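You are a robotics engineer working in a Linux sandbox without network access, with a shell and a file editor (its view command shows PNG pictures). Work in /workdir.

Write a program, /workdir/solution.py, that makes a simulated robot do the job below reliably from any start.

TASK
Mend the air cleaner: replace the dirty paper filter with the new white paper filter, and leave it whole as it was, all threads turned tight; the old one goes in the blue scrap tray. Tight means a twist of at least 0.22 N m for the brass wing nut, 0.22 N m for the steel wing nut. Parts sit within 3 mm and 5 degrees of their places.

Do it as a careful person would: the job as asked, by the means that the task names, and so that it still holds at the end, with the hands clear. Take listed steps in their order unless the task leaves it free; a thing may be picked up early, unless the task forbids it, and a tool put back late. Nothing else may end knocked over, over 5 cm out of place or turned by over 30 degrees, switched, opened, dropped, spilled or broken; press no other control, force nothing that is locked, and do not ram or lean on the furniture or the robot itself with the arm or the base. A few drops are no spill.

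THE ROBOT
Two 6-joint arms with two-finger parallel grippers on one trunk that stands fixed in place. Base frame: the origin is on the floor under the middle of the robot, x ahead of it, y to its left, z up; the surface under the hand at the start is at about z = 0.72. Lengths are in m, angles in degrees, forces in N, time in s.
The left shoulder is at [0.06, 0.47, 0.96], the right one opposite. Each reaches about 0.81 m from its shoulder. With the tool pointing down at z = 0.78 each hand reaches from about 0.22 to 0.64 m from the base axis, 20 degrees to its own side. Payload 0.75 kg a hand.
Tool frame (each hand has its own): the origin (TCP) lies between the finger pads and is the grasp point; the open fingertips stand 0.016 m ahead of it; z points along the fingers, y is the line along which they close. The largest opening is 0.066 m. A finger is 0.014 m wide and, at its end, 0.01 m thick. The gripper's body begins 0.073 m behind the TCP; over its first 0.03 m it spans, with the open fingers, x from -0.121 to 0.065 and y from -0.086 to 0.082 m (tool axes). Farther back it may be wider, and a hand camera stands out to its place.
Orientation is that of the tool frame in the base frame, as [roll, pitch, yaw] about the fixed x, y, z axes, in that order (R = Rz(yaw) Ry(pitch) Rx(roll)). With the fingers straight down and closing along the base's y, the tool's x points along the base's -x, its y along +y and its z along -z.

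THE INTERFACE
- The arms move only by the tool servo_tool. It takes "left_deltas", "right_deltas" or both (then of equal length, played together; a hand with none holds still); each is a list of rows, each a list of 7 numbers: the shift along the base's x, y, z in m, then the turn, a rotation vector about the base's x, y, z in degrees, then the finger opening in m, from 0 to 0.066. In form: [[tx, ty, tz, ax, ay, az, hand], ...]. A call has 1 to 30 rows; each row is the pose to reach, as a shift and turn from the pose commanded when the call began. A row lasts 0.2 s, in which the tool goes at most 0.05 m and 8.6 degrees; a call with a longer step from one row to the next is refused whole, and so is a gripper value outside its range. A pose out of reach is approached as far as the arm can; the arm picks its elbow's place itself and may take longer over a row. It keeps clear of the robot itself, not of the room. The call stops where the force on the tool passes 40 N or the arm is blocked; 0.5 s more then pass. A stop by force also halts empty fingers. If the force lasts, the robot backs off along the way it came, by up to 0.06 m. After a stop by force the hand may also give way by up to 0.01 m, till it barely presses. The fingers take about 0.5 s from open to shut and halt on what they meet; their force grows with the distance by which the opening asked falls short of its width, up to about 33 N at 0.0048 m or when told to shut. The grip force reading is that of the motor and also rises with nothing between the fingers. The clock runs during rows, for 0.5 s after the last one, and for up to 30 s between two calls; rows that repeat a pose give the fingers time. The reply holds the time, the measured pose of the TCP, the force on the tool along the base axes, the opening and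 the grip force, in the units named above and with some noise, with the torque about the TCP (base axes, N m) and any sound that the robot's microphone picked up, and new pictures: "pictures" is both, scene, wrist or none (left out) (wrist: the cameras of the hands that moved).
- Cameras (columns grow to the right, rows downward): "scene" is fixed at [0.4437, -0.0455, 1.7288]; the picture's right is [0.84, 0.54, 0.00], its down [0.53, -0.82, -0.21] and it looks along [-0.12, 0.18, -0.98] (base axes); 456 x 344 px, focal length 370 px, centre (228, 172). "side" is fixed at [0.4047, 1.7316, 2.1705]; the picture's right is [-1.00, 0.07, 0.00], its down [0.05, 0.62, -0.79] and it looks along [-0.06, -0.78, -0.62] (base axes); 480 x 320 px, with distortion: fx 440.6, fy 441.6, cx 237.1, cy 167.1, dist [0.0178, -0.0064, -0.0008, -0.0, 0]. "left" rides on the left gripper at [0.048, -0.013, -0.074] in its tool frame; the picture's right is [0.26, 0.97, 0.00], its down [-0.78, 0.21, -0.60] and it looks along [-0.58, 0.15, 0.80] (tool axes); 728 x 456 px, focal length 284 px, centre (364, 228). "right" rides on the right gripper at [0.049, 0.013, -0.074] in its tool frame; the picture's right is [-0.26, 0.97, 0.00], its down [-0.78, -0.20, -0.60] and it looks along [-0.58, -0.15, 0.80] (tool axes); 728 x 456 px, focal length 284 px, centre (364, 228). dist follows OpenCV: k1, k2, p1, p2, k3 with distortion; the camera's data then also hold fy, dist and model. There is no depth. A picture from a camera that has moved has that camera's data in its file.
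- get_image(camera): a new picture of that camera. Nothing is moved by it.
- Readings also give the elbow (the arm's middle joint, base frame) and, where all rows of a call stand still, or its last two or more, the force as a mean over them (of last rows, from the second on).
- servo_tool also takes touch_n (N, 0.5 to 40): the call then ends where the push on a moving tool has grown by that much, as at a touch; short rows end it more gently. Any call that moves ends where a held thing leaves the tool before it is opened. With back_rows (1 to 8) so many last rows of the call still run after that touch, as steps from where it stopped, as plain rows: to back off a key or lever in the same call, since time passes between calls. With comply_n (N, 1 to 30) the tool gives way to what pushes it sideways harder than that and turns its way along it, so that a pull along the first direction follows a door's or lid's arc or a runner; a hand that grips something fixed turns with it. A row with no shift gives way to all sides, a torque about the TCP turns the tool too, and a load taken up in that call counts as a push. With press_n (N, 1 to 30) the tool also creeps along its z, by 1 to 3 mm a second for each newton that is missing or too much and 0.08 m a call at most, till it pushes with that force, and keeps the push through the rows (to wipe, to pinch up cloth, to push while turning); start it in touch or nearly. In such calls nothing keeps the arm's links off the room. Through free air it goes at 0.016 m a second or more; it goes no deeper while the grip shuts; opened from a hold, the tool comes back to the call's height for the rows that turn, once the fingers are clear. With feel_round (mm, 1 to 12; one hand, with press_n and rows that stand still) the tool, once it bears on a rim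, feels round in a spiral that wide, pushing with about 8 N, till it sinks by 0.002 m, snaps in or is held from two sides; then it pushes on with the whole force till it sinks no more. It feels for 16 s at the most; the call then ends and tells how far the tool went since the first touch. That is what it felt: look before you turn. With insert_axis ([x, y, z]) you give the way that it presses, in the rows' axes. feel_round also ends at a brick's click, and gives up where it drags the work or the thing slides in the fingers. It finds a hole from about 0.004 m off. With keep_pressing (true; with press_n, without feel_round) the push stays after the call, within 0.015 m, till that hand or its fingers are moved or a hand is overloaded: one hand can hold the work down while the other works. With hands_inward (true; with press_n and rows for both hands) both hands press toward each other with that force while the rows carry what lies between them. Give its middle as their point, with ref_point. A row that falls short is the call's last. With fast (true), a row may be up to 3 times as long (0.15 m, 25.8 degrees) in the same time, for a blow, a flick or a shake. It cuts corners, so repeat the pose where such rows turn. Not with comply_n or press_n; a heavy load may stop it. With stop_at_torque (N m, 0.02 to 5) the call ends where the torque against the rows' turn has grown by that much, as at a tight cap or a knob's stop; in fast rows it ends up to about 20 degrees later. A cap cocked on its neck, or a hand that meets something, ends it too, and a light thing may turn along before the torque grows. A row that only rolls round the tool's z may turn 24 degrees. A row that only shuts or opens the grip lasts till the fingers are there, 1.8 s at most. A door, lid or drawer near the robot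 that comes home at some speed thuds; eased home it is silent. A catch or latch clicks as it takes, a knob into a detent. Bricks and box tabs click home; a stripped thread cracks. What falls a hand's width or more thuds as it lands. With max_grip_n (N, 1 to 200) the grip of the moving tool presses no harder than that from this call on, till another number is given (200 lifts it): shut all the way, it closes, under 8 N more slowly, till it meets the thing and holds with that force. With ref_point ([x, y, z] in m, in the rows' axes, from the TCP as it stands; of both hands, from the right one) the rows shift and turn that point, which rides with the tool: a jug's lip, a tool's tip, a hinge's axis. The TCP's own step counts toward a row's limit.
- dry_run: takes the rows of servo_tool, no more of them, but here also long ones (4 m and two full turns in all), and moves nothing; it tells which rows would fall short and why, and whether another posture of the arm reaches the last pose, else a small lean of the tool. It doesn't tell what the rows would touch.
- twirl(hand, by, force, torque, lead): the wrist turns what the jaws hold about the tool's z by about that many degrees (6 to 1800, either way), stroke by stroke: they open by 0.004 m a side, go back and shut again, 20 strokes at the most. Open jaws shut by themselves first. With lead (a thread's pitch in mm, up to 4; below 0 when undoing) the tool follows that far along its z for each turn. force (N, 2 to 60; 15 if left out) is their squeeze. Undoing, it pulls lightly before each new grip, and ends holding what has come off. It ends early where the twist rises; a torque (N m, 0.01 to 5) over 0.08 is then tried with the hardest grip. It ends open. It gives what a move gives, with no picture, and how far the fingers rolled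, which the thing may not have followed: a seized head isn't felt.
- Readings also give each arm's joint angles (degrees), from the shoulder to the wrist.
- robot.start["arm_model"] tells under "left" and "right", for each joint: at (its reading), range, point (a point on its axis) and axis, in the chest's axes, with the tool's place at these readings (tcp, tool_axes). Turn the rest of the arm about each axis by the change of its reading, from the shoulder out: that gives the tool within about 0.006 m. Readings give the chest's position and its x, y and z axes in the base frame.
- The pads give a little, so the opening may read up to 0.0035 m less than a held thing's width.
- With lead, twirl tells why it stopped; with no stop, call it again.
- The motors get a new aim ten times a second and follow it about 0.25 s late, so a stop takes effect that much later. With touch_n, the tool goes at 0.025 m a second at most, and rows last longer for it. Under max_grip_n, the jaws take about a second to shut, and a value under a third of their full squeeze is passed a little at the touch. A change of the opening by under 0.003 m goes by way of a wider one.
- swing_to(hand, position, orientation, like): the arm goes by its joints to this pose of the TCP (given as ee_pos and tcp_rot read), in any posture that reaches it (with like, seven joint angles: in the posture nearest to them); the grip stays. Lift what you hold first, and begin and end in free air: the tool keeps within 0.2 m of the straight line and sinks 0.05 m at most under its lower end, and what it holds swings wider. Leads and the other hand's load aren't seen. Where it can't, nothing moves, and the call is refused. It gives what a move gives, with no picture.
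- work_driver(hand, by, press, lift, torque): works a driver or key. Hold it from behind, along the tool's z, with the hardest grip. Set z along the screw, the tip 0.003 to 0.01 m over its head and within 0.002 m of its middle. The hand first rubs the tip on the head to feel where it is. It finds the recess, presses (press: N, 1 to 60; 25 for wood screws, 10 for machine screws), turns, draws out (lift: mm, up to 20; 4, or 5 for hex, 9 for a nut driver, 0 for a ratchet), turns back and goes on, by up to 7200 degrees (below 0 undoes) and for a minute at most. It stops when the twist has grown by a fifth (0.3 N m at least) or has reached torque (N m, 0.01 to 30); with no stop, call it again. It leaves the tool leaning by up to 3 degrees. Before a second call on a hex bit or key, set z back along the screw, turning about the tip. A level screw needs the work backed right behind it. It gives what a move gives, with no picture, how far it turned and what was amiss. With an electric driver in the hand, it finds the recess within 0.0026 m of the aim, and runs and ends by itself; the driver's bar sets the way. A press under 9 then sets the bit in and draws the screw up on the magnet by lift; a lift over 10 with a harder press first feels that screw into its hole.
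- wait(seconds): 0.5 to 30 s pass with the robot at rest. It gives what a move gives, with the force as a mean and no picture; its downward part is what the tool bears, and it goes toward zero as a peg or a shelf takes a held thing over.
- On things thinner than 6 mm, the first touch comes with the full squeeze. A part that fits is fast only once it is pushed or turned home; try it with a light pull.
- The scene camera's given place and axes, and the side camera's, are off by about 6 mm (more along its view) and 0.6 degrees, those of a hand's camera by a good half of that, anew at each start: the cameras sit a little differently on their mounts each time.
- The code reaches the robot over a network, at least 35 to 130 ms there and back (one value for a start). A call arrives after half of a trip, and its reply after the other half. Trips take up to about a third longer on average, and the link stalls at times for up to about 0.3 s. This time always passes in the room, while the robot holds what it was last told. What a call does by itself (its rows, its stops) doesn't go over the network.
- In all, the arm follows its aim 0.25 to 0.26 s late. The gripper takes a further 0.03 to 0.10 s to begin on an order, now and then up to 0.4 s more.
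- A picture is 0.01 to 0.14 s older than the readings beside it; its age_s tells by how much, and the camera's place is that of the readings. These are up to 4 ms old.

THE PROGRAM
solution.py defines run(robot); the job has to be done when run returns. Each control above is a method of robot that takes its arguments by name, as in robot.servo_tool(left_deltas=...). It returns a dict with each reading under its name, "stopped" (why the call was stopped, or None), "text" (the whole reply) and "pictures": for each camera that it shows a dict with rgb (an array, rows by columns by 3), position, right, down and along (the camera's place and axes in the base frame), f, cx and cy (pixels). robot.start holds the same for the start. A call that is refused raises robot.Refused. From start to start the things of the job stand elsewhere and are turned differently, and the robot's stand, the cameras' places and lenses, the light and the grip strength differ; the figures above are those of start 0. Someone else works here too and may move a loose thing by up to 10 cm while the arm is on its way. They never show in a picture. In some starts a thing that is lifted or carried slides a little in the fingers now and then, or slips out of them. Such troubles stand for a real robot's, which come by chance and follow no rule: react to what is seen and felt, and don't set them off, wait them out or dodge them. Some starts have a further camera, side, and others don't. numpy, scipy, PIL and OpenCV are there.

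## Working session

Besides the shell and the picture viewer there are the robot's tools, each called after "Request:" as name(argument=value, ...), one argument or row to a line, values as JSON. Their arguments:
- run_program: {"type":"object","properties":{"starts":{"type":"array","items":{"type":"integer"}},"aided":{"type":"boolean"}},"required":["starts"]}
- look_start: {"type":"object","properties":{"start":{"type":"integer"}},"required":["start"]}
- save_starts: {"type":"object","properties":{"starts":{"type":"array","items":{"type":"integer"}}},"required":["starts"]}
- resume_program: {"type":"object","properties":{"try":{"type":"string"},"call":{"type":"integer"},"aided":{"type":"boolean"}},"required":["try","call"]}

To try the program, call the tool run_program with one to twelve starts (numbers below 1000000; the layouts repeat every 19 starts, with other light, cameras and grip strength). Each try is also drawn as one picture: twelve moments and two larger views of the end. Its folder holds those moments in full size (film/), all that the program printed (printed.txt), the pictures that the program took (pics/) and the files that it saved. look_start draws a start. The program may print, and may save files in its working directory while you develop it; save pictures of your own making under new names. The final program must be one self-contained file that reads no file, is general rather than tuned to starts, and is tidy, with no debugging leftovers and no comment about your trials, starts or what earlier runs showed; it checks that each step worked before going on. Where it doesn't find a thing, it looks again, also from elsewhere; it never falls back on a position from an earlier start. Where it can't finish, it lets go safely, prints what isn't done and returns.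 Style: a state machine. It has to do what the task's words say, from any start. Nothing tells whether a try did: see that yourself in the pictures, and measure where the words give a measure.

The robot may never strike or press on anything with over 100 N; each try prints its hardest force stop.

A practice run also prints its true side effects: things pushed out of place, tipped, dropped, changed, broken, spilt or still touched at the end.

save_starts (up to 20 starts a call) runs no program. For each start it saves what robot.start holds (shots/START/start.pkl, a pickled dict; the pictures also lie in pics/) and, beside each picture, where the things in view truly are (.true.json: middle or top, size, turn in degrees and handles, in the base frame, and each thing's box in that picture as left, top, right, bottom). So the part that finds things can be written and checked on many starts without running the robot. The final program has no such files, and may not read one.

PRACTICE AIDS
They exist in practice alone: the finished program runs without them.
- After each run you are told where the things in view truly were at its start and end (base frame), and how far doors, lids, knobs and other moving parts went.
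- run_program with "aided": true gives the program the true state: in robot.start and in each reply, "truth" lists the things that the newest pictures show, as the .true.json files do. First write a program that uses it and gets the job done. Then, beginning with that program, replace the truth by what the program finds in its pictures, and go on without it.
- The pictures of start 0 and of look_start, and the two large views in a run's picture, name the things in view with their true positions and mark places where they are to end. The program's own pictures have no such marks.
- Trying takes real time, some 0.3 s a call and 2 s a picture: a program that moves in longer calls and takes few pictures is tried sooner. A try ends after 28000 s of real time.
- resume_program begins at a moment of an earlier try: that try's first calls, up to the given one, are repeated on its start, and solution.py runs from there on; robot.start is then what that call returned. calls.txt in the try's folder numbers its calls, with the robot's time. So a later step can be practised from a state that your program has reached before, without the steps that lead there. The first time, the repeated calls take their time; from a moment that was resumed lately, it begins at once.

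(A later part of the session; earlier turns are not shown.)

```bash
cd /workdir; cat tr.sh; ./tr.sh 040_start87 600 760 220
```

```text
#!/bin/bash
# tr.sh run from to [width]
cd /workdir; awk -v a=${2:-0} -v b=${3:-99999} '{n=($1=="==")?$2:$1; if (n ~ /^[0-9]+$/) cur=n+0; if (cur>=a && cur<=b) print}' runs/$1*/trace.txt | sed 's/  */ /g; s/\[ /[/g; s/ \]/]/g' | cut -c1-${4:-230}
 602 slide True off [1.2 -0.5 2.] F [0.7, -2.3, 3.6] h 106.0
 603 inspect ok site [358.5 49.1 711.8] y-91.2 sag [-3.6 -1.5 0.] new f[-0.1 -0.4 68.] brass[-0. -0.5 126.8] foam [0.2 1.6 67.4] HELD [1.7 5.4 106.6] tilt [-0.2 -0.4] hold [-32.1 1.9 102.5] H0.92/1 0.88 0.88 0.43 n0.0! b
 T steel [444 203] z0 t0 y-53.0 | brass@[0 0] z126 t0 y-98.0 | cover@[7 -3] z103 t1 | dirty [348 -149] z4 t0 | white@[0 0] z66 t0 | base [0.356, 0.049] y-90.0
 605 inspect None site [358.5 49.1 711.8] y-91.2 sag [-3.6 -1.5 0.] new f[-0.1 -0.4 68.] brass[-0. -0.5 126.8] foam [0.2 1.6 67.4] HELD [3.2 1.1 104.] tilt [-0.4 -0.] hold [-32.1 1.9 102.5] H0.87/1 0.0 0.0 0.0 0.0 0.67 0
 T steel [444 203] z0 t0 y-53.0 | brass@[0 0] z126 t0 y-98.0 | cover@[3 -5] z100 t1 | dirty [348 -149] z4 t0 | white@[0 0] z66 t0 | base [0.356, 0.049] y-90.0
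 614 trim 9 rounds left [6.4 0.1 0.2]
 615 dip F [-7.7, 10.1, 8.5] h 95.7 at [0.6 0.3 180.7]
 617 inspect ok site [356.6 49.5 710.8] y-93.0 sag [-3.4 -1.9 0.] new f[-0.1 -0.4 68.] brass[-0. -0.5 126.8] foam [0.2 1.6 67.4] HELD [-4.5 -0.2 100.1] tilt [2.6 1.1] hold [-36.9 2.8 100.5] H0.78/24 1.0 1.0 1.0 n0.0! b0.
 T steel [444 203] z0 t0 y-53.0 | brass@[0 0] z126 t0 y-98.0 | cover@[1 1] z94 t3 | dirty [348 -149] z4 t0 | white@[0 0] z66 t0 | base [0.356, 0.049] y-90.0
 620 trim 3 rounds left [6.4 0.3 0.3]
 621 dip F [-4.9, 5.9, 1.3] h 85.1 at [-2.3 -0.4 169.9]
 623 slide True off [-0.2 0.3 -1.8] F [-1.2, 0.6, 4.4] h 76.2
 624 inspect ok site [355.5 50.7 714.9] y-93.3 sag [-3.1 -1.8 0.] new f[-0.1 -0.4 68.] brass[-0. -0.5 126.8] foam [0.2 1.6 67.4] HELD [0. 0.9 72.1] tilt [0.5 -0.] hold [-36.8 2.6 100.6] H0.76/24 1.0 1.0 1.0 n0.0! b0.0! f
 T steel [444 203] z0 t0 y-53.0 | brass@[0 0] z126 t0 y-98.0 | cover@[0 0] z72 t1 | dirty [348 -149] z4 t0 | white@[0 0] z66 t0 | base [0.356, 0.049] y-90.0
 626 inspect ok site [355.3 50.8 716.4] y-93.3 sag [-3.1 -1.9 0.] new f[-0.1 -0.4 68.] brass[-0. -0.5 126.8] foam [0.2 1.6 67.4] HELD [-0.7 0.6 71.7] tilt [-0.1 -0.1] hold [-36.7 2.6 100.6] H0.78/24 0.97 0.97 0.97 n0.0! 
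 T steel [444 203] z0 t0 y-53.0 | brass@[0 0] z126 t0 y-98.0 | cover@[0 1] z74 t0 | dirty [348 -149] z4 t0 | white@[0 0] z66 t0 | base [0.356, 0.049] y-90.0
 636 trim 10 rounds left [5.7 0.7 1.8]
 637 dip F [-4.3, 4.4, 5.7] h 67.9 at [-1.4 -0.6 67.9]
 639 slide False off [0.6 -1.3 8.] F [-6.4, 10.0, 10.0] h 67.1
 641 grip (0.066,) w 0.0659 f 0.1
== 642 CHECK cover sim 1087 real 2035
 645 inspect ok site [356.8 46.7 719.9] y-92.6 sag [-4.1 -1.5 0.] cover[-2.1 -0.4 66.9] 0.68 0.7 0.7 0.58 0.58 c0.9
 T steel [444 203] z0 t0 y-53.0 | cover@[0 2] z66 t3 | dirty [348 -149] z4 t0 | white@[0 0] z66 t0 | base [0.356, 0.049] y-90.0
 645 bears cover True [-3.8 -2.3 2.5] 0.65 c0.9
CHECK: the cover is not on its seat
== 645 RECOVER cover sim 1094 real 2049
 647 grip (0.066,) w 0.0659 f 0.0
== 648 SURVEY cover sim 1102 real 2057
 653 inspect ok site [360.1 42.5 723.7] y-93.5 sag [-1.2 1.9 0.] cover[0.4 0. 67.2] 0.76 0.76 0.75 0.81 0.72 c0.79
 T steel [444 203] z0 t0 y-53.0 | cover@[0 2] z66 t3 | dirty [348 -149] z4 t0 | white@[0 0] z66 t0 | base [0.356, 0.049] y-90.0
 653 crooked cover False [0.4 0. 67.2] ax [-0.01 0. 1.] 0.91 c0.78! 0.79 0.79 0.79 0.5 0.5 0.79 0.77 0.62
 653 bears cover True [2.1 -1.2 6.5] c0.78
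== 653 CHOOSE cover sim 1110 real 2105
 plan left lean 20 take 100 None leave 100 None
== 653 GRASP cover sim 1110 real 2106
 657 inspect ok site [359.5 54.6 711.8] y-92.7 sag [-2.9 -1.6 0.] cover[2.4 -1.3 72.4] 0.77 0.77 0.7 0.69 0.69 c0.78
 T steel [444 203] z0 t0 y-53.0 | cover@[0 2] z66 t3 | dirty [348 -149] z4 t0 | white@[0 0] z66 t0 | base [0.356, 0.049] y-90.0
 659 inspect ok site [359.7 54.3 715.1] y-93.1 sag [-2. -1.6 0.] cover[2.9 -1.1 72.5] 0.68 0.6 0.69 0.85 0.85 c0.67
 T steel [444 203] z0 t0 y-53.0 | cover@[0 2] z66 t3 | dirty [348 -149] z4 t0 | white@[0 0] z66 t0 | base [0.356, 0.049] y-90.0
 661 inspect ok site [357.1 55.7 711.3] y-93.3 sag [-2.4 -1.1 0.] cover[2.5 -1. 72.2] 0.65 0.69 0.66 0.76 0.76 c0.69
 T steel [444 203] z0 t0 y-53.0 | cover@[0 2] z66 t3 | dirty [348 -149] z4 t0 | white@[0 0] z66 t0 | base [0.356, 0.049] y-90.0
 663 inspect ok site [358.7 55.1 713.9] y-93.4 sag [-1.7 -1.3 0.] cover[3.1 -1.2 72.3] 0.63 0.61 0.57 0.78 0.78 c0.63
 T steel [444 203] z0 t0 y-53.0 | cover@[0 2] z66 t3 | dirty [348 -149] z4 t0 | white@[0 0] z66 t0 | base [0.356, 0.049] y-90.0
 666 trim 3 rounds left [1.5 0. 0.1]
 668 slide True off [0.6 -1.2 0.8] F [1.0, -1.6, 4.8]
 670 trim 2 rounds left [1.6 0.6 0.2]
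 671 grip (0, 200.0) w 0.0375 f 28.7
== 672 LIFT_OFF cover sim 1174 real 2183
 673 inspect ok site [355.7 51.1 714.5] y-93.3 sag [-3. -1.7 0.] new f[-0.1 -0.4 68.] brass[-0. -0.5 126.8] foam [0.2 1.6 67.4] HELD [-2.2 1. 69.7] tilt [1.1 0.3] hold [-38.4 -0. 100.9] H0.66/24 1.0 1.0 1.0 n0.0! b0.0! f
 T steel [444 203] z0 t0 y-53.0 | brass@[0 0] z126 t0 y-98.0 | cover@[1 2] z67 t3 | dirty [348 -149] z4 t0 | white@[0 0] z66 t0 | base [0.356, 0.049] y-90.0
 691 slide True off [-0.6 -0.7 -3.1] F [0.3, -0.8, -7.2] h 189.9
 692 hold [-39.7 -1.3 100.5] ax [23. 0.7] w 0.0375 H0.85/1 T cover@[-2 1] z189 t2 | base [0.356, 0.049] y-90.0
== 692 PUT_ON cover sim 1204 real 2261
 694 inspect ok site [359.3 46.9 713.8] y-92.1 sag [-3.3 -1.6 0.] new f[0.1 0.8 64.6] brass[-0.1 0.5 123.8] foam [0.2 2.2 65.7] HELD [20.1 -110.2 201.8] tilt [0.4 0.5] hold [-39.6 -1.3 100.4] H0.87/1 0.96 1.0 1.0 n0.93 b
 T steel [444 203] z0 t0 y-53.0 | brass@[0 0] z126 t0 y-98.0 | cover [246 29] z201 t1 | foam@[0 0] z70 t0 | dirty [348 -149] z4 t0 | white@[0 0] z66 t0 | base [0.356, 0.049] y-90.0
 696 inspect None site [359.3 46.9 713.8] y-92.1 sag [-3.3 -1.6 0.] new f[0.1 0.8 64.6] brass[-0.1 0.5 123.8] foam [0.2 2.2 65.7] HELD [-3.5 1.4 203.8] tilt [0.5 0.3] hold [-39.7 -1.3 100.4] H0.85/1 0.0 0.0 0.0 0.0 0.0 0
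 T steel [444 203] z0 t0 y-53.0 | cover@[4 -1] z203 t1 | foam@[0 0] z70 t0 | dirty [348 -149] z4 t0 | white@[0 0] z66 t0 | base [0.356, 0.049] y-90.0
 703 slide True off [-0.9 -0.6 1.7] F [2.3, -1.2, 3.9] h 156.7
 704 inspect None site [359.3 46.9 713.8] y-92.1 sag [-3.3 -1.6 0.] new f[0.1 0.8 64.6] brass[-0.1 0.5 123.8] foam [0.2 2.2 65.7] HELD [0.7 -0.5 156.6] tilt [-0. -0.3] hold [-39.7 -1.4 100.5] H0.82/24 0.0 0.0 0.0 0.0 0.2
 T steel [444 203] z0 t0 y-53.0 | cover@[2 -4] z156 t0 | dirty [348 -149] z4 t0 | white@[0 0] z66 t0 | base [0.356, 0.049] y-90.0
 709 slide True off [-0.5 -2.1 1.1] F [0.9, -1.5, 4.6] h 126.1
 710 inspect None site [359.3 46.9 713.8] y-92.1 sag [-3.3 -1.6 0.] new f[0.1 0.8 64.6] brass[-0.1 0.5 123.8] foam [0.2 2.2 65.7] HELD [2.1 -0.2 126.1] tilt [-0. -0.1] hold [-39.7 -1.3 100.5] H0.82/24 0.0 0.0 0.0 0.0 0.0
 T steel [444 203] z0 t0 y-53.0 | brass@[0 0] z126 t0 y-98.0 | cover@[3 -6] z126 t0 | dirty [348 -149] z4 t0 | white@[0 0] z66 t0 | base [0.356, 0.049] y-90.0
 713 slide True off [0.3 -0.3 -0.2] F [0.3, -2.0, 4.5] h 103.8
 714 inspect None site [359.3 46.9 713.8] y-92.1 sag [-3.3 -1.6 0.] new f[0.1 0.8 64.6] brass[-0.1 0.5 123.8] foam [0.2 2.2 65.7] HELD [0.5 0.6 103.8] tilt [-0.1 -0.1] hold [-39.7 -1.3 100.5] H0.81/24 0.0 0.0 0.0 0.0 0.5
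 T steel [444 203] z0 t0 y-53.0 | brass@[0 0] z126 t0 y-98.0 | cover@[4 -4] z103 t0 | dirty [348 -149] z4 t0 | white@[0 0] z66 t0 | base [0.356, 0.049] y-90.0
 716 inspect None site [359.3 46.9 713.8] y-92.1 sag [-3.3 -1.6 0.] new f[0.1 0.8 64.6] brass[-0.1 0.5 123.8] foam [0.2 2.2 65.7] HELD [-0.5 1.1 100.3] tilt [-0.1 -0.1] hold [-39.7 -1.2 100.5] H0.81/24 0.0 0.0 0.0 0.0 0.
 T steel [444 203] z0 t0 y-53.0 | brass@[0 0] z126 t0 y-98.0 | cover@[5 -3] z100 t0 | dirty [348 -149] z4 t0 | white@[0 0] z66 t0 | base [0.356, 0.049] y-90.0
 718 trim 2 rounds left [2. 0.1 0.4]
 719 dip F [-8.8, 10.3, 5.9] h 96.0 at [1.2 0.6 181.]
 721 inspect None site [359.3 46.9 713.8] y-92.1 sag [-3.3 -1.6 0.] new f[0.1 0.8 64.6] brass[-0.1 0.5 123.8] foam [0.2 2.2 65.7] HELD [0.8 -0.1 99.7] tilt [0.1 0.2] hold [-39.7 -1.2 100.5] H0.81/24 0.0 0.0 0.0 0.0 0.0 0
 T steel [444 203] z0 t0 y-53.0 | brass@[0 0] z126 t0 y-98.0 | cover@[4 -4] z100 t0 | dirty [348 -149] z4 t0 | white@[0 0] z66 t0 | base [0.356, 0.049] y-90.0
 723 trim 2 rounds left [8.9 0.1 0.1]
 724 dip F [-5.4, 9.0, 8.5] h 95.4 at [-0.4 -0.2 180.3]
 726 inspect None site [359.3 46.9 713.8] y-92.1 sag [-3.3 -1.6 0.] new f[0.1 0.8 64.6] brass[-0.1 0.5 123.8] foam [0.2 2.2 65.7] HELD [-0.3 -1.5 97.2] tilt [0.2 0.5] hold [-39.7 -1.2 100.5] H0.82/24 0.0 0.0 0.0 0.0 0.57
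 T steel [444 203] z0 t0 y-53.0 | brass@[0 0] z126 t0 y-98.0 | cover@[3 -3] z97 t0 | dirty [348 -149] z4 t0 | white@[0 0] z66 t0 | base [0.356, 0.049] y-90.0
 729 trim 3 rounds left [4.5 0.3 0.1]
 730 dip F [-9.1, 11.0, 7.6] h 95.3 at [-0.5 -0.5 180.3]
 732 inspect None site [359.3 46.9 713.8] y-92.1 sag [-3.3 -1.6 0.] new f[0.1 0.8 64.6] brass[-0.1 0.5 123.8] foam [0.2 2.2 65.7] HELD [3.1 -0.1 101.9] tilt [0.2 0.] hold [-39.8 -1.2 100.5] H0.81/24 0.0 0.0 0.0 0.0 0.0 0
 T steel [444 203] z0 t0 y-53.0 | brass@[0 0] z126 t0 y-98.0 | cover@[4 -7] z101 t0 | dirty [348 -149] z4 t0 | white@[0 0] z66 t0 | base [0.356, 0.049] y-90.0
 739 trim 7 rounds left [10.5 0. 0.5]
 740 dip F [-1.4, 1.8, 10.4] h 96.3 at [2.7 0.3 181.3]
 742 inspect None site [359.3 46.9 713.8] y-92.1 sag [-3.3 -1.6 0.] new f[0.1 0.8 64.6] brass[-0.1 0.5 123.8] foam [0.2 2.2 65.7] HELD [-0.8 2.3 100.8] tilt [0.1 0.1] hold [-39.9 -1.1 100.5] H0.81/24 0.0 0.0 0.0 0.0 0.0 
 T steel [444 203] z0 t0 y-53.0 | brass@[0 0] z126 t0 y-98.0 | cover@[6 -3] z100 t0 | dirty [348 -149] z4 t0 | white@[0 0] z66 t0 | base [0.356, 0.049] y-90.0
 742 trim 0 rounds left [4.8 0. 0.2]
 743 dip F [-2.8, 3.6, 12.8] h 95.9 at [-0.6 3.2 180.9]
 745 inspect None site [359.3 46.9 713.8] y-92.1 sag [-3.3 -1.6 0.] new f[0.1 0.8 64.6] brass[-0.1 0.5 123.8] foam [0.2 2.2 65.7] HELD [-0.8 -1.5 100.3] tilt [0.1 -0.2] hold [-39.9 -1. 100.4] H0.81/24 0.0 0.0 0.0 0.0 0.5
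 T steel [444 203] z0 t0 y-53.0 | brass@[0 0] z126 t0 y-98.0 | cover@[2 -3] z100 t1 | dirty [348 -149] z4 t0 | white@[0 0] z66 t0 | base [0.356, 0.049] y-90.0
 745 trim 0 rounds left [4.3 0.2 0.1]
 746 dip F [0.2, 0.2, 9.1] h 92.5 at [-1.7 -3.5 177.5]
 748 slide False off [-2.3 -0.1 12.9] F [-16.7, 20.8, 14.0] h 91.0
PUT_ON: the cover meets something on the cleaner
== 748 RECOVER cover sim 1358 real 2668
```

```bash
cd /workdir; cat src/d_things.py src/h_world.py
```

```text
# ---------------------------------------------------------------- the things of the job

BENCH_Z = 0.72
PLATE_TOP = 0.0124
STUD_TOP = 0.181
NECK = 0.03  # the cleaner's radius between its plate and its flange


def glaring(r, g, b):
    return (r > 250) & (g > 240) & (b > 235)


def wooden(r, g, b):
    return (r > 110) & (r > 0.99 * g) & (r < 1.35 * g) & (r > 1.04 * b) & (g > 0.98 * b) & (g < 1.65 * b) | glaring(r, g, b)


def grey(r, g, b):
    return np.maximum(r, b) < 1.35 * np.minimum(g, np.minimum(r, b)) + 8


def dark(r, g, b):
    return grey(r, g, b) & (g < 150)


def blue(r, g, b):
    return (b > 1.25 * r + 8) & (b > 1.1 * g)


def orange(r, g, b):
    return (r > 1.5 * g) & (r > 1.6 * b) & (r > 120)


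def rusty(r, g, b):
    return (r > 1.18 * g) & (g < 1.3 * b) & (r < 2 * g)


def yellow(r, g, b):
    return (g > 1.4 * b) & (r < 1.5 * g)


@dataclass(eq=False)
class Thing:
    """What a thing looks like. Its origin is the middle of its underside."""
    name: str
    shape: Shape
    radius: float
    height: float
    rings: list  # the solids that look the same however it is turned
    paints: list  # (radius, height, colour, least share) of circles of known colour on or round it
    is_round: bool = True

    @property
    def middle(self):
        return UP * self.height / 2

    def painted(self, view, pose, shifts, count=None):
        """For each shift of the pose, whether the (first so many) colours are right, and by how much."""
        shares = np.array([view.share(pose.at(circle(radius, z, 16)[0]), shifts, colour) - least
                           for radius, z, colour, least in self.paints[:count]])
        return shares.min(0) >= 0, shares.mean(0)


@dataclass
class Gate:
    """A height of a part over the bench at which an opening in it has to be aimed with care."""
    height: float
    mouth: float  # how high that opening is on the part
    play: float  # how far off the middle it may be
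    beyond: float = -0.008  # how far the part is sent on from there
    through: float = -0.003  # how far it has to get


@dataclass(eq=False)
class Part(Thing):
    """A loose part of the cleaner."""
    seat: float = 0.0  # the height over the bench at which it belongs
    gates: tuple = ()  # on its way down
    pad: float = 0.0  # the height on the part at which the finger pads take it
    width: float = 0.0
    opening: float = 0.066
    squeeze: float = 200.0
    pitch: float = 0.0
    travel: float = 0.0  # the length of thread between resting on the stud and tight


def oblong(x, y):
    return np.array([[1, 1], [-1, 1], [-1, -1], [1, -1]]) * [x, y]


def wing_nut(radius, height, bore):
    wing = Slab([(0.0074, 0.0026), (0.0148, 0.0052), (0.0187, 0.0121), (0.0167, 0.0174), (0.0094, 0.0168),
                 (0.0055, 0.009)], -0.0018, 0.0018)
    upright = turn([np.pi / 2, 0, 0])
    return Shape(("boss", Tube(radius, 0, height, bore)), ("wings", wing, Pose(rot=upright)),
                 ("wings", wing, Pose(rot=about_z(180) @ upright)))


def paper_filter(name, colour):
    shape = Shape(("sole", Tube(0.029, 0, 0.004, shows="top foot")),
                  ("pleats", Tube(0.0213, 0.004, 0.058, shows="sides")),
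                  ("cap", Tube(0.0227, 0.058, 0.06, 0.0046, "top bore")))
    return Part(name, shape, 0.029, 0.06, ["cap"], [(0.014, 0.06, colour, 0.6)],
                seat=0.066, gates=(Gate(0.124, 0.057, 0.0024), Gate(0.08, 0.057, 0.0008, -0.0055, -0.0022)),
                pad=0.054, width=0.0445, squeeze=16)


BASE = Thing(
    "air cleaner", Shape(("plate", Slab(oblong(0.08, 0.06), 0, PLATE_TOP)),
                         ("flange", Tube(0.0451, 0.062, 0.07, 0.0411, "top bore")),
                         ("floor", Tube(0.0445, 0.062, 0.066, shows="")),
                         ("spigot", Tube(0.011, 0.066, 0.074, shows="top foot")),
                         ("stud", Tube(0.0039, 0.074, 0.137, shows="sides")),
                         ("stud", Tube(0.0029, 0.137, 0.1798, shows="sides")),
                         ("tip", Tube(0.0019, 0.1798, STUD_TOP, shows="top"))),
    0.046, STUD_TOP, ["flange", "tip"], [(0.043, 0.07, grey, 0.5), (0.115, 0, wooden, 0.3)], is_round=False)
TRAY = Thing(
    "scrap tray", Shape(("walls", Slab(oblong(0.064, 0.054), 0, 0.03))),
    0.075, 0.03, [], [(0.045, 0.02, blue, 0.75), (0.095, 0, wooden, 0.4)], is_round=False)
COVER = Part(
    "cover", Shape(("skirt", Tube(0.0398, 0, 0.08, shows="sides")),
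                   ("skirt", Dome((0.0398, 0), (0.0397, 0.08), (0.0365, 0.0873))),
                   ("lid", Tube(0.0365, 0.08, 0.0873, shows="top")),
                   ("knob", Tube(0.0199, 0.0896, 0.1014, shows="top foot sides")),
                   ("hole", Tube(0.01, 0.1, 0.102, 0.0038, "bore"))),
    0.04, 0.102, ["lid", "knob"], [(0.029, 0.088, dark, 0.7)],
    seat=0.066, gates=(Gate(0.096, 0.085, 0.0018), Gate(0.07, 0, 0.0013, -0.006, -0.001)), pad=0.1, width=0.0394)
SLEEVE = Part(
    "foam sleeve", Shape(("foam", Tube(0.0289, 0, 0.044, 0.0236, "top foot sides bore depth"))),
    0.029, 0.044, ["foam"], [(0.0263, 0.044, yellow, 0.6)],
    seat=0.07, gates=(Gate(0.126, 0, 0.0009), Gate(0.07, 0, 0.0015, -0.002, 0.003)), pad=0.036, width=0.057, squeeze=14)
SLEEVE_EXIT = Gate(0.08, SLEEVE.height, 0.0009, 0.008, 0.003)  # where its top meets the filter's cap on the way up
STEEL_NUT = Part(
    "steel wing nut", wing_nut(0.0071, 0.0086, 0.0033), 0.019, 0.018, ["boss"],
    [(0.0052, 0.0086, grey, 0.4), (0.026, 0, wooden, 0.2)], is_round=False,
    seat=0.168, gates=(Gate(STUD_TOP, 0, 0.0013),), pad=0.0115, width=0.013, opening=0.046, pitch=0.001, travel=0.007)
BRASS_NUT = Part(
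    "brass wing nut", wing_nut(0.0079, 0.0092, 0.0043), 0.019, 0.018, ["boss"],
    [(0.0061, 0.0092, yellow, 0.4), (0.026, 0, wooden, 0.2)], is_round=False,
    seat=0.126, gates=(Gate(STUD_TOP, 0, 0.0022),), pad=0.0115, width=0.0147, opening=0.046, pitch=0.00125, travel=0.0078)
OLD_FILTER = paper_filter("dirty filter", rusty)
NEW_FILTER = paper_filter("new filter", orange)


def best_yaw(view, shape, pose, shifts, parts=None, step=10):
    """The pose, shifted and turned about its own axis, in which a shape lies best on the picture's edges."""
    tries = []
    for yaw in np.arange(-90, 90, step):
        turned = pose @ Pose(rot=about_z(yaw))
        ranked, scores = best_shifts(view, shape, turned, shifts, parts)
        tries.append((scores[0], turned.shifted(ranked[0])))
    return max(tries, key=lambda entry: entry[0])[1]


def standing_fits(view, thing, guess, reach, sink=0.006):
    """Fits, the likeliest first, of a thing that stands within reach of a guess, its height known to within
    `sink`. In a wide search the colour round it has to be right too."""
    top, colours = UP * thing.height, None if reach > 0.1 else 1
    step = 1.5 * np.linalg.norm(guess.at(top) - view.camera.pos) / view.focal[0]
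    shifts = grid(span(reach, step), span(reach, step), [0]) @ guess.rot.T
    shifts = shifts[view.clear(view.project(guess.at(top) + shifts))]
    if len(shifts) == 0:
        return
    right, scores = thing.painted(view, guess, shifts, colours)
    shifts, scores = shifts[right], 0.3 * scores[right]
    if thing.rings and len(shifts):
        points, along = thing.shape.edges(UP, thing.rings)
        points, along = guess.at(points), along @ guess.rot.T
        scores += in_batches(lambda batch: agreement(view, points + batch[:, None], along, 1.5), shifts, 500)
    for _ in range(6):
        if len(shifts) == 0:
            return
        pose = guess.shifted(shifts[np.argmax(scores)])
        others = np.linalg.norm(shifts - shifts[np.argmax(scores)], axis=1) > 0.6 * thing.radius
        shifts, scores = shifts[others], scores[others]
        near = sight_shifts(view, pose.at(top), (2 if thing.rings else 5) * step, 2 * sink, max(sink, 0.003))
        if thing.is_round:
            pose = pose.shifted(best_shifts(view, thing.shape, pose, near)[0][0])
        else:
            pose = best_yaw(view, thing.shape, pose, near)
        pose, support = fit(view, thing.shape, pose, top, (0.01, 0.01, sink), (1.2, 1.2, 8), reaches=(3, 3, 2, 2))
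        yield pose, support * thing.painted(view, pose, NO_SHIFT, colours)[0][0]


def tippings(pose, pivot, tilts):
    """The pose, tipped about a pivot toward all sides by each of some angles."""
    return [pose @ Pose().turned(about_z(yaw) @ about_y(tilt), pivot) for tilt in tilts
            for yaw in np.linspace(0, 360, int(33 * np.sin(np.radians(tilt))) + 1, endpoint=False)]


def tilted_fits(view, part, guesses, shifts):
    """Fits, the likeliest first, of a round part from some poses that are each tried with all the shifts."""
    radius, z, colour, _ = part.paints[0]
    body = part.shape.pieces[0][1]
    skin = np.vstack([circle(radius, z, 12)[0], circle(body.radius, (body.low + body.high) / 2, 24)[0]])
    starts = []
    for guess in guesses:
        showing = guess.at(skin[~part.shape.hides(skin, guess.inverse().at(view.camera.pos))])
        coloured = shifts[view.shows(showing + shifts[:, None], colour).mean(1) > 0.55]
        if len(coloured):
            ranked, scores = best_shifts(view, part.shape, guess, coloured)
            starts.append((scores[0], guess.shifted(ranked[0])))
    for _, start in sorted(starts, key=lambda entry: -entry[0])[:8]:
        yield fit(view, part.shape, start, part.middle, 0.008, (6, 6, 0), (5, 4, 3, 2, 2))


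def loose_fits(view, part, point, reach):
    """Fits of a part that stands, leans or lies within reach of a point on the bench."""
    foot = Pose([*point[:2], BENCH_Z])
    yield from standing_fits(view, part, foot.shifted(UP * PLATE_TOP / 2), reach, 0.008)
    if part.is_round:
        rims = np.vstack([part.shape.edges(UP)[0], circle(part.radius, 0)[0]])
        guesses = [guess.shifted(UP * (BENCH_Z - guess.at(rims)[:, 2].min()))
                   for guess in tippings(foot, part.middle, (15, 30, 45, 60, 76, 93))]
        yield from tilted_fits(view, part, guesses, grid(span(reach, 0.003), span(reach, 0.003), [0]))


def fits_near(view, part, known):
    """Fits of a loose part close to its known pose."""
    if not known.tilted:
        return standing_fits(view, part, Pose(known.pos), 0.025)
    near = sight_shifts(view, known.at(part.middle), 0.02, 0.012)
    return tilted_fits(view, part, tippings(known, part.middle, (0, 8)), near)


def find_tray(view, guess, reach):
    """Where the tray is within reach of a guess, told from where its blue ends; None if it isn't there."""
    shifts, rim = grid(span(reach, 0.002), span(reach, 0.002), [0]), TRAY.shape.edges(UP)[0]
    inside, outside = (view.share(guess.at(rim * [size, size, 1]), shifts, blue) for size in (0.92, 1.12))
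    scores = inside - outside
    return guess.shifted(shifts[scores > scores.max() - 0.03].mean(0)) if scores.max() > 0.8 else None


def locate(view, shape, guess, pivot, across, tilt, parts=None, rings=None):
    """Fits of a shape that is at most `across` m and `tilt` degrees from a guess, the likeliest first. Given rings
    round the pivot, it finds those first and then swings the rest into place."""
    near = sight_shifts(view, guess.at(pivot), across, min(across, 0.03), max(0.002, across / 6))
    for pose in likely_poses(view, shape, guess, near, across / 3, rings or parts):
        if rings:
            pose, _ = fit(view, shape, pose, pivot, 0.01, 0.01, (4, 3), rings)
            pose = best_turn(view, shape, pose, pivot, tilt, parts)
        yield fit(view, shape, pose, pivot, across / 2, (tilt / 2, tilt / 2, 5), (4, 3, 2, 2), parts, prior=guess)


# ---------------------------------------------------------------- the cleaner and the bench

TAKING_ORDER = (STEEL_NUT, COVER, SLEEVE, BRASS_NUT, OLD_FILTER)
FITTING_ORDER = (NEW_FILTER, BRASS_NUT, SLEEVE, COVER, STEEL_NUT)


class Cleaner:
    """Where the cleaner stands, and the poses of the parts on it in its own frame."""

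    def __init__(self):
        self.pose = None
        self.parts = {part: Pose(UP * part.seat) for part in reversed(TAKING_ORDER)}

    @property
    def showing(self):
        return [part for part in self.parts if COVER not in self.parts or part in (COVER, STEEL_NUT)]

    def shape(self, parts):
        return sum((part.shape.placed(self.parts[part]) for part in parts), Shape())

    @property
    def thing(self):
        """The cleaner as it looks now."""
        top = next((part for part in (COVER, OLD_FILTER, NEW_FILTER) if part in self.parts), None)
        if top is None:
            return BASE
        paints = [(radius, z + top.seat, *rest) for radius, z, *rest in top.paints] + BASE.paints[1:]
        return Thing(BASE.name, BASE.shape + self.shape(self.showing), BASE.radius, top.seat + top.height,
                     top.rings, paints, is_round=False)

    @property
    def posts(self):
        """The room that the cleaner takes, as upright cylinders: (middle, radius, low, high)."""
        sizes = [(NECK, 0, 0.062), (BASE.radius, 0.062, 0.07), (0.012, 0.07, STUD_TOP)]
        sizes += [(part.radius, pose.pos[2], pose.pos[2] + part.height) for part, pose in self.parts.items()]
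        return [(self.pose.pos, *size) for size in sizes]

    def place_of(self, part):
        return self.pose @ self.parts[part]

    def seats(self, part):
        pos = self.parts[part].pos
        return np.linalg.norm(pos[:2]) < 0.0026 and abs(pos[2] - part.seat) < 0.002 and not self.parts[part].tilted

    def find(self, view, across, tilt, least):
        """The cleaner's pose in a hand camera's picture, or None if it has less than the least support."""
        thing = self.thing
        firm, top = set(thing.shape.names) - {"wings", "foam"}, UP * thing.height
        for rings in (None, thing.rings) if tilt < 3 else (thing.rings,):
            pose, support = best_of(locate(view, thing.shape, self.pose, top, across, max(tilt, 3 * bool(rings)),
                                           firm, rings), 0.8)
            if support > least:
                view = view.behind(self.shape(self.showing), pose)
                kept, turned = (fit(view, BASE.shape, start, top, 0.0006, (0.3, 0.3, 1), (2, 2))
                                for start in (pose, best_yaw(view, BASE.shape, pose, NO_SHIFT, ["plate"], 3)))
                return turned[0] if turned[1] > kept[1] + 0.1 else kept[0]
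        return None

    def inspect(self, hand, across=0.015):
        """Measures the cleaner, its parts and the held part in a new picture. Returns the picture if it shows
        the cleaner."""
        view = hand.look()
        if hand.part:
            hand.see_hold(view.behind(self.thing.shape, self.pose))
            view = view.behind(hand.part.shape, hand.held)
        pose = self.find(view, *((across, 1.5) if hand.levelled else (0.055, 7)), 0.8 if hand.part is COVER else 0.6)
        if pose is None:
            return None
        for part in self.showing:
            if self.parts[part].tilted:
                self.see_crooked(view, pose, part, self.parts[part], (0, 5), span(0.005, 0.0015), span(0.004, 0.004))
            else:
                self.see_part(view, pose, part, self.parts[part].pos[2] + span(0.003, 0.001))
        seen = hand.pose.inverse() @ pose
        hand.level(pose.axis)
        self.pose, hand.levelled, view.camera = hand.pose @ seen, True, hand.pose @ hand.mount
        return view

    def without(self, part):
        """The shape of all that shows of the cleaner but one part."""
        return BASE.shape + self.shape([other for other in self.showing if other is not part])

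    def see_part(self, view, base, part, heights, least=0.58):
        """Measures a part that is upright on the stud, near one of some heights. Returns whether it is there."""
        view = view.behind(self.without(part), base)
        guess, pivot, slack = base @ Pose(UP * np.mean(heights)), UP * part.pad, 0.003 if part.is_round else 0.0005
        shifts = grid(span(slack, 0.0006), span(slack, 0.0006), heights - np.mean(heights)) @ base.rot.T
        if part.is_round:
            starts = likely_poses(view, part.shape, guess, shifts, 0.0012, count=5)
        else:
            starts = [best_yaw(view, part.shape, guess, shifts, step=6)]
        pose, support = best_of(fit(view, part.shape, start, pivot, (0.001, 0.001, 0.002), (0.3, 0.3, 5), (3, 2, 2))
                                for start in starts)
        seen = support > least and part.painted(view, pose, NO_SHIFT, 1)[0][0]
        if seen:
            self.parts[part] = base.inverse() @ pose
        return seen

    def see_crooked(self, view, base, part, guess, tilts, across, rises):
        """Measures a round part that may hang askew on the stud. Returns whether it is there."""
        view, guesses = view.behind(self.without(part), base), tippings(base @ guess, part.middle, tilts)
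        pose = found(tilted_fits(view, part, guesses, grid(across, across, rises)), 0.7, 0.88)
        seen = pose is not None and pose.tilted
        if seen:
            self.parts[part] = base.inverse() @ pose
        return seen

    def bears(self, hand, part):
        """Looks whether a part is on the stud, and how it sits against the rest of the cleaner."""
        self.parts[part] = Pose(UP * part.seat)
        view, heights = self.inspect(hand) or hand.look(), np.arange(part.seat, STUD_TOP, 0.0012)
        base, _ = fit(view.behind(part.shape, self.place_of(part)), self.without(part), self.pose, UP * 0.1,
                      0.003, (1.5, 1.5, 2), (3, 2, 2))
        if not (part.is_round and (self.see_part(view, base, part, heights, 0.8) or
                                   self.see_crooked(view, base, part, Pose(), (0, 10, 20, 30),
                                                    span(0.022, 0.002), heights[::6])) or
                self.see_part(view, base, part, heights)):
            del self.parts[part]
        return part in self.parts


class Bench:
    """A map of the bench: where it is bare, how high the rest may be, and which parts stand on it."""

    CELL = 0.005
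    XS, YS = np.arange(0.1, 0.85, CELL), np.arange(-0.8, 0.8, CELL)

    def __init__(self):
        self.cells = grid(self.XS, self.YS, [BENCH_Z]).reshape(len(self.XS), len(self.YS), 3)
        self.bare = self.blue = self.heights = self.room = self.tray = None
        self.standing = {}

    def draw(self, views, cleaner):
        """Makes the map from pictures."""
        bare, glare, other, self.blue = np.zeros((4, *self.cells.shape[:2]), bool)
        beside = np.abs(self.distance_to(cleaner.pos) - 0.14) < 0.03
        for view in views:
            pixels = view.project(self.cells)
            r, g, b = np.moveaxis(view.sample(pixels), -1, 0)
            seen = view.clear(pixels) & (unit(view.camera.pos - self.cells)[..., 2] > 0.55)
            wood = seen & wooden(r, g, b)
            if (known := wood & (beside | bare)).any():
                wood &= g > 0.75 * np.percentile(g[known], 60)
                bare |= wood & ~glaring(r, g, b)
                glare |= wood
                other |= seen & ~wood
            self.blue |= seen & blue(r, g, b)
        patches = cv2.connectedComponents(cv2.medianBlur((bare | glare & ~other).astype(np.uint8), 3))[1]
        self.bare = patches == np.argmax(np.bincount(patches.ravel(), minlength=2)[1:]) + 1
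        self.reckon_heights(cleaner)
        self.room = cv2.distanceTransform(np.pad(self.bare, 1).astype(np.uint8), cv2.DIST_L2, 5)[1:-1, 1:-1] * self.CELL

    def reckon_heights(self, cleaner):
        taken = (np.cumsum(self.bare, axis=0) > 0) & ~self.bare & (self.distance_to(cleaner.pos) > 0.11)
        for part, pose in self.standing.items():
            taken &= self.distance_to(pose.at(part.middle)) > part.radius + 0.03
        bulky = cv2.morphologyEx((taken & ~self.blue & (self.distance_to(cleaner.pos) > 0.16)).astype(np.uint8),
                                 cv2.MORPH_OPEN, np.ones((17, 17), np.uint8))
        plate = np.all(np.abs(cleaner.inverse().at(self.cells)[..., :2]) < [0.075, 0.055], axis=2)
        heights = np.select([bulky > 0, self.blue, taken, plate], [0.25, 0.038, 0.055, PLATE_TOP - 0.005], -0.005)
        self.heights = cv2.dilate(heights.astype(np.float32), cv2.getStructuringElement(cv2.MORPH_ELLIPSE, (5, 5)))

    def changes(self, before, after, cleaner):
        """The places, away from the cleaner and the known parts, at which two pictures of a fixed camera differ,
        the nearest to the cleaner first."""
        pixels = after.project(self.cells)
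        change = np.log((after.sample(pixels) + 20) / (after.sample(pixels, before.soft) + 20))
        differs = (np.abs(change - np.median(change, axis=(0, 1))).max(2) > 0.15) & after.clear(pixels)
        differs &= self.distance_to(cleaner) > 0.075
        for part, pose in self.standing.items():
            differs &= self.distance_to(pose.at(part.middle)) > part.radius + 0.3 * part.height + 0.01
        count, patches = cv2.connectedComponents(differs.astype(np.uint8))
        places = [self.cells[patches == patch].mean(0) for patch in range(1, count) if (patches == patch).sum() > 3]
        return sorted(places, key=lambda place: np.linalg.norm(place - cleaner))

    def shun(self, spot):
        self.room = np.minimum(self.room, self.distance_to(spot) - 0.02)

    def distance_to(self, point):
        return np.linalg.norm(self.cells[..., :2] - point[:2], axis=-1)

    def admits(self, hand, tool, part, posts=(), margin=0.02):
        """Whether a hand, open for a part, is clear of the robot's deck, the things on the bench, the dirty filter's
        place in the tray and some further posts (middle, radius, low, high), even if it is tilted by a few degrees
        more than it reads."""
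        points = tool.at(hand_outline(part.opening, margin < 0.02))
        wrist = hand.chain.wrist(tool) + hand.chain.shoulder
        if np.any((points[:, 0] < 0.15) & (points[:, 2] < 0.915)) or (wrist[0] < 0.275 and wrist[2] < 0.98):
            return False
        heights = points[:, 2] - BENCH_Z - 0.06 * np.linalg.norm((points - tool.pos)[:, :2], axis=1)
        rows, cols = np.round((points[:, :2] - [self.XS[0], self.YS[0]]) / self.CELL).astype(int).T
        if np.any(heights < self.heights[rows.clip(0, len(self.XS) - 1), cols.clip(0, len(self.YS) - 1)]):
            return False
        others = [(pose.at(other.middle), other.radius + 0.025 * pose.tilted, 0, other.height)
                  for other, pose in ({OLD_FILTER: self.tray} | self.standing).items() if other is not part]
        return not any(np.any((np.linalg.norm(points[:, :2] - middle[:2], axis=1) < radius + margin) &
                              (heights > low - 0.015) & (heights < high + 0.008))
                       for middle, radius, low, high in [*others, *posts])

    def spots(self, part, cleaner, kept_free):
        """Bare places for a part, best first: near the cleaner, with room round them, and out of the way of
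        the points that are kept free."""
        room = self.room.copy()
        for other, pose in self.standing.items():
            if other is not part:
                room = np.minimum(room, self.distance_to(pose.at(other.middle)) - other.radius - 0.02)
        for point in kept_free[kept_free[:, 2] < BENCH_Z + part.height + 0.018]:
            room = np.minimum(room, self.distance_to(point))
        spare = (room - part.radius)[::3, ::3]
        cost = self.distance_to(cleaner.pos)[::3, ::3] - 4 * np.minimum(spare, 0.05)
        good = spare > 0.014
        return self.cells[::3, ::3][good][np.argsort(cost[good])]
```

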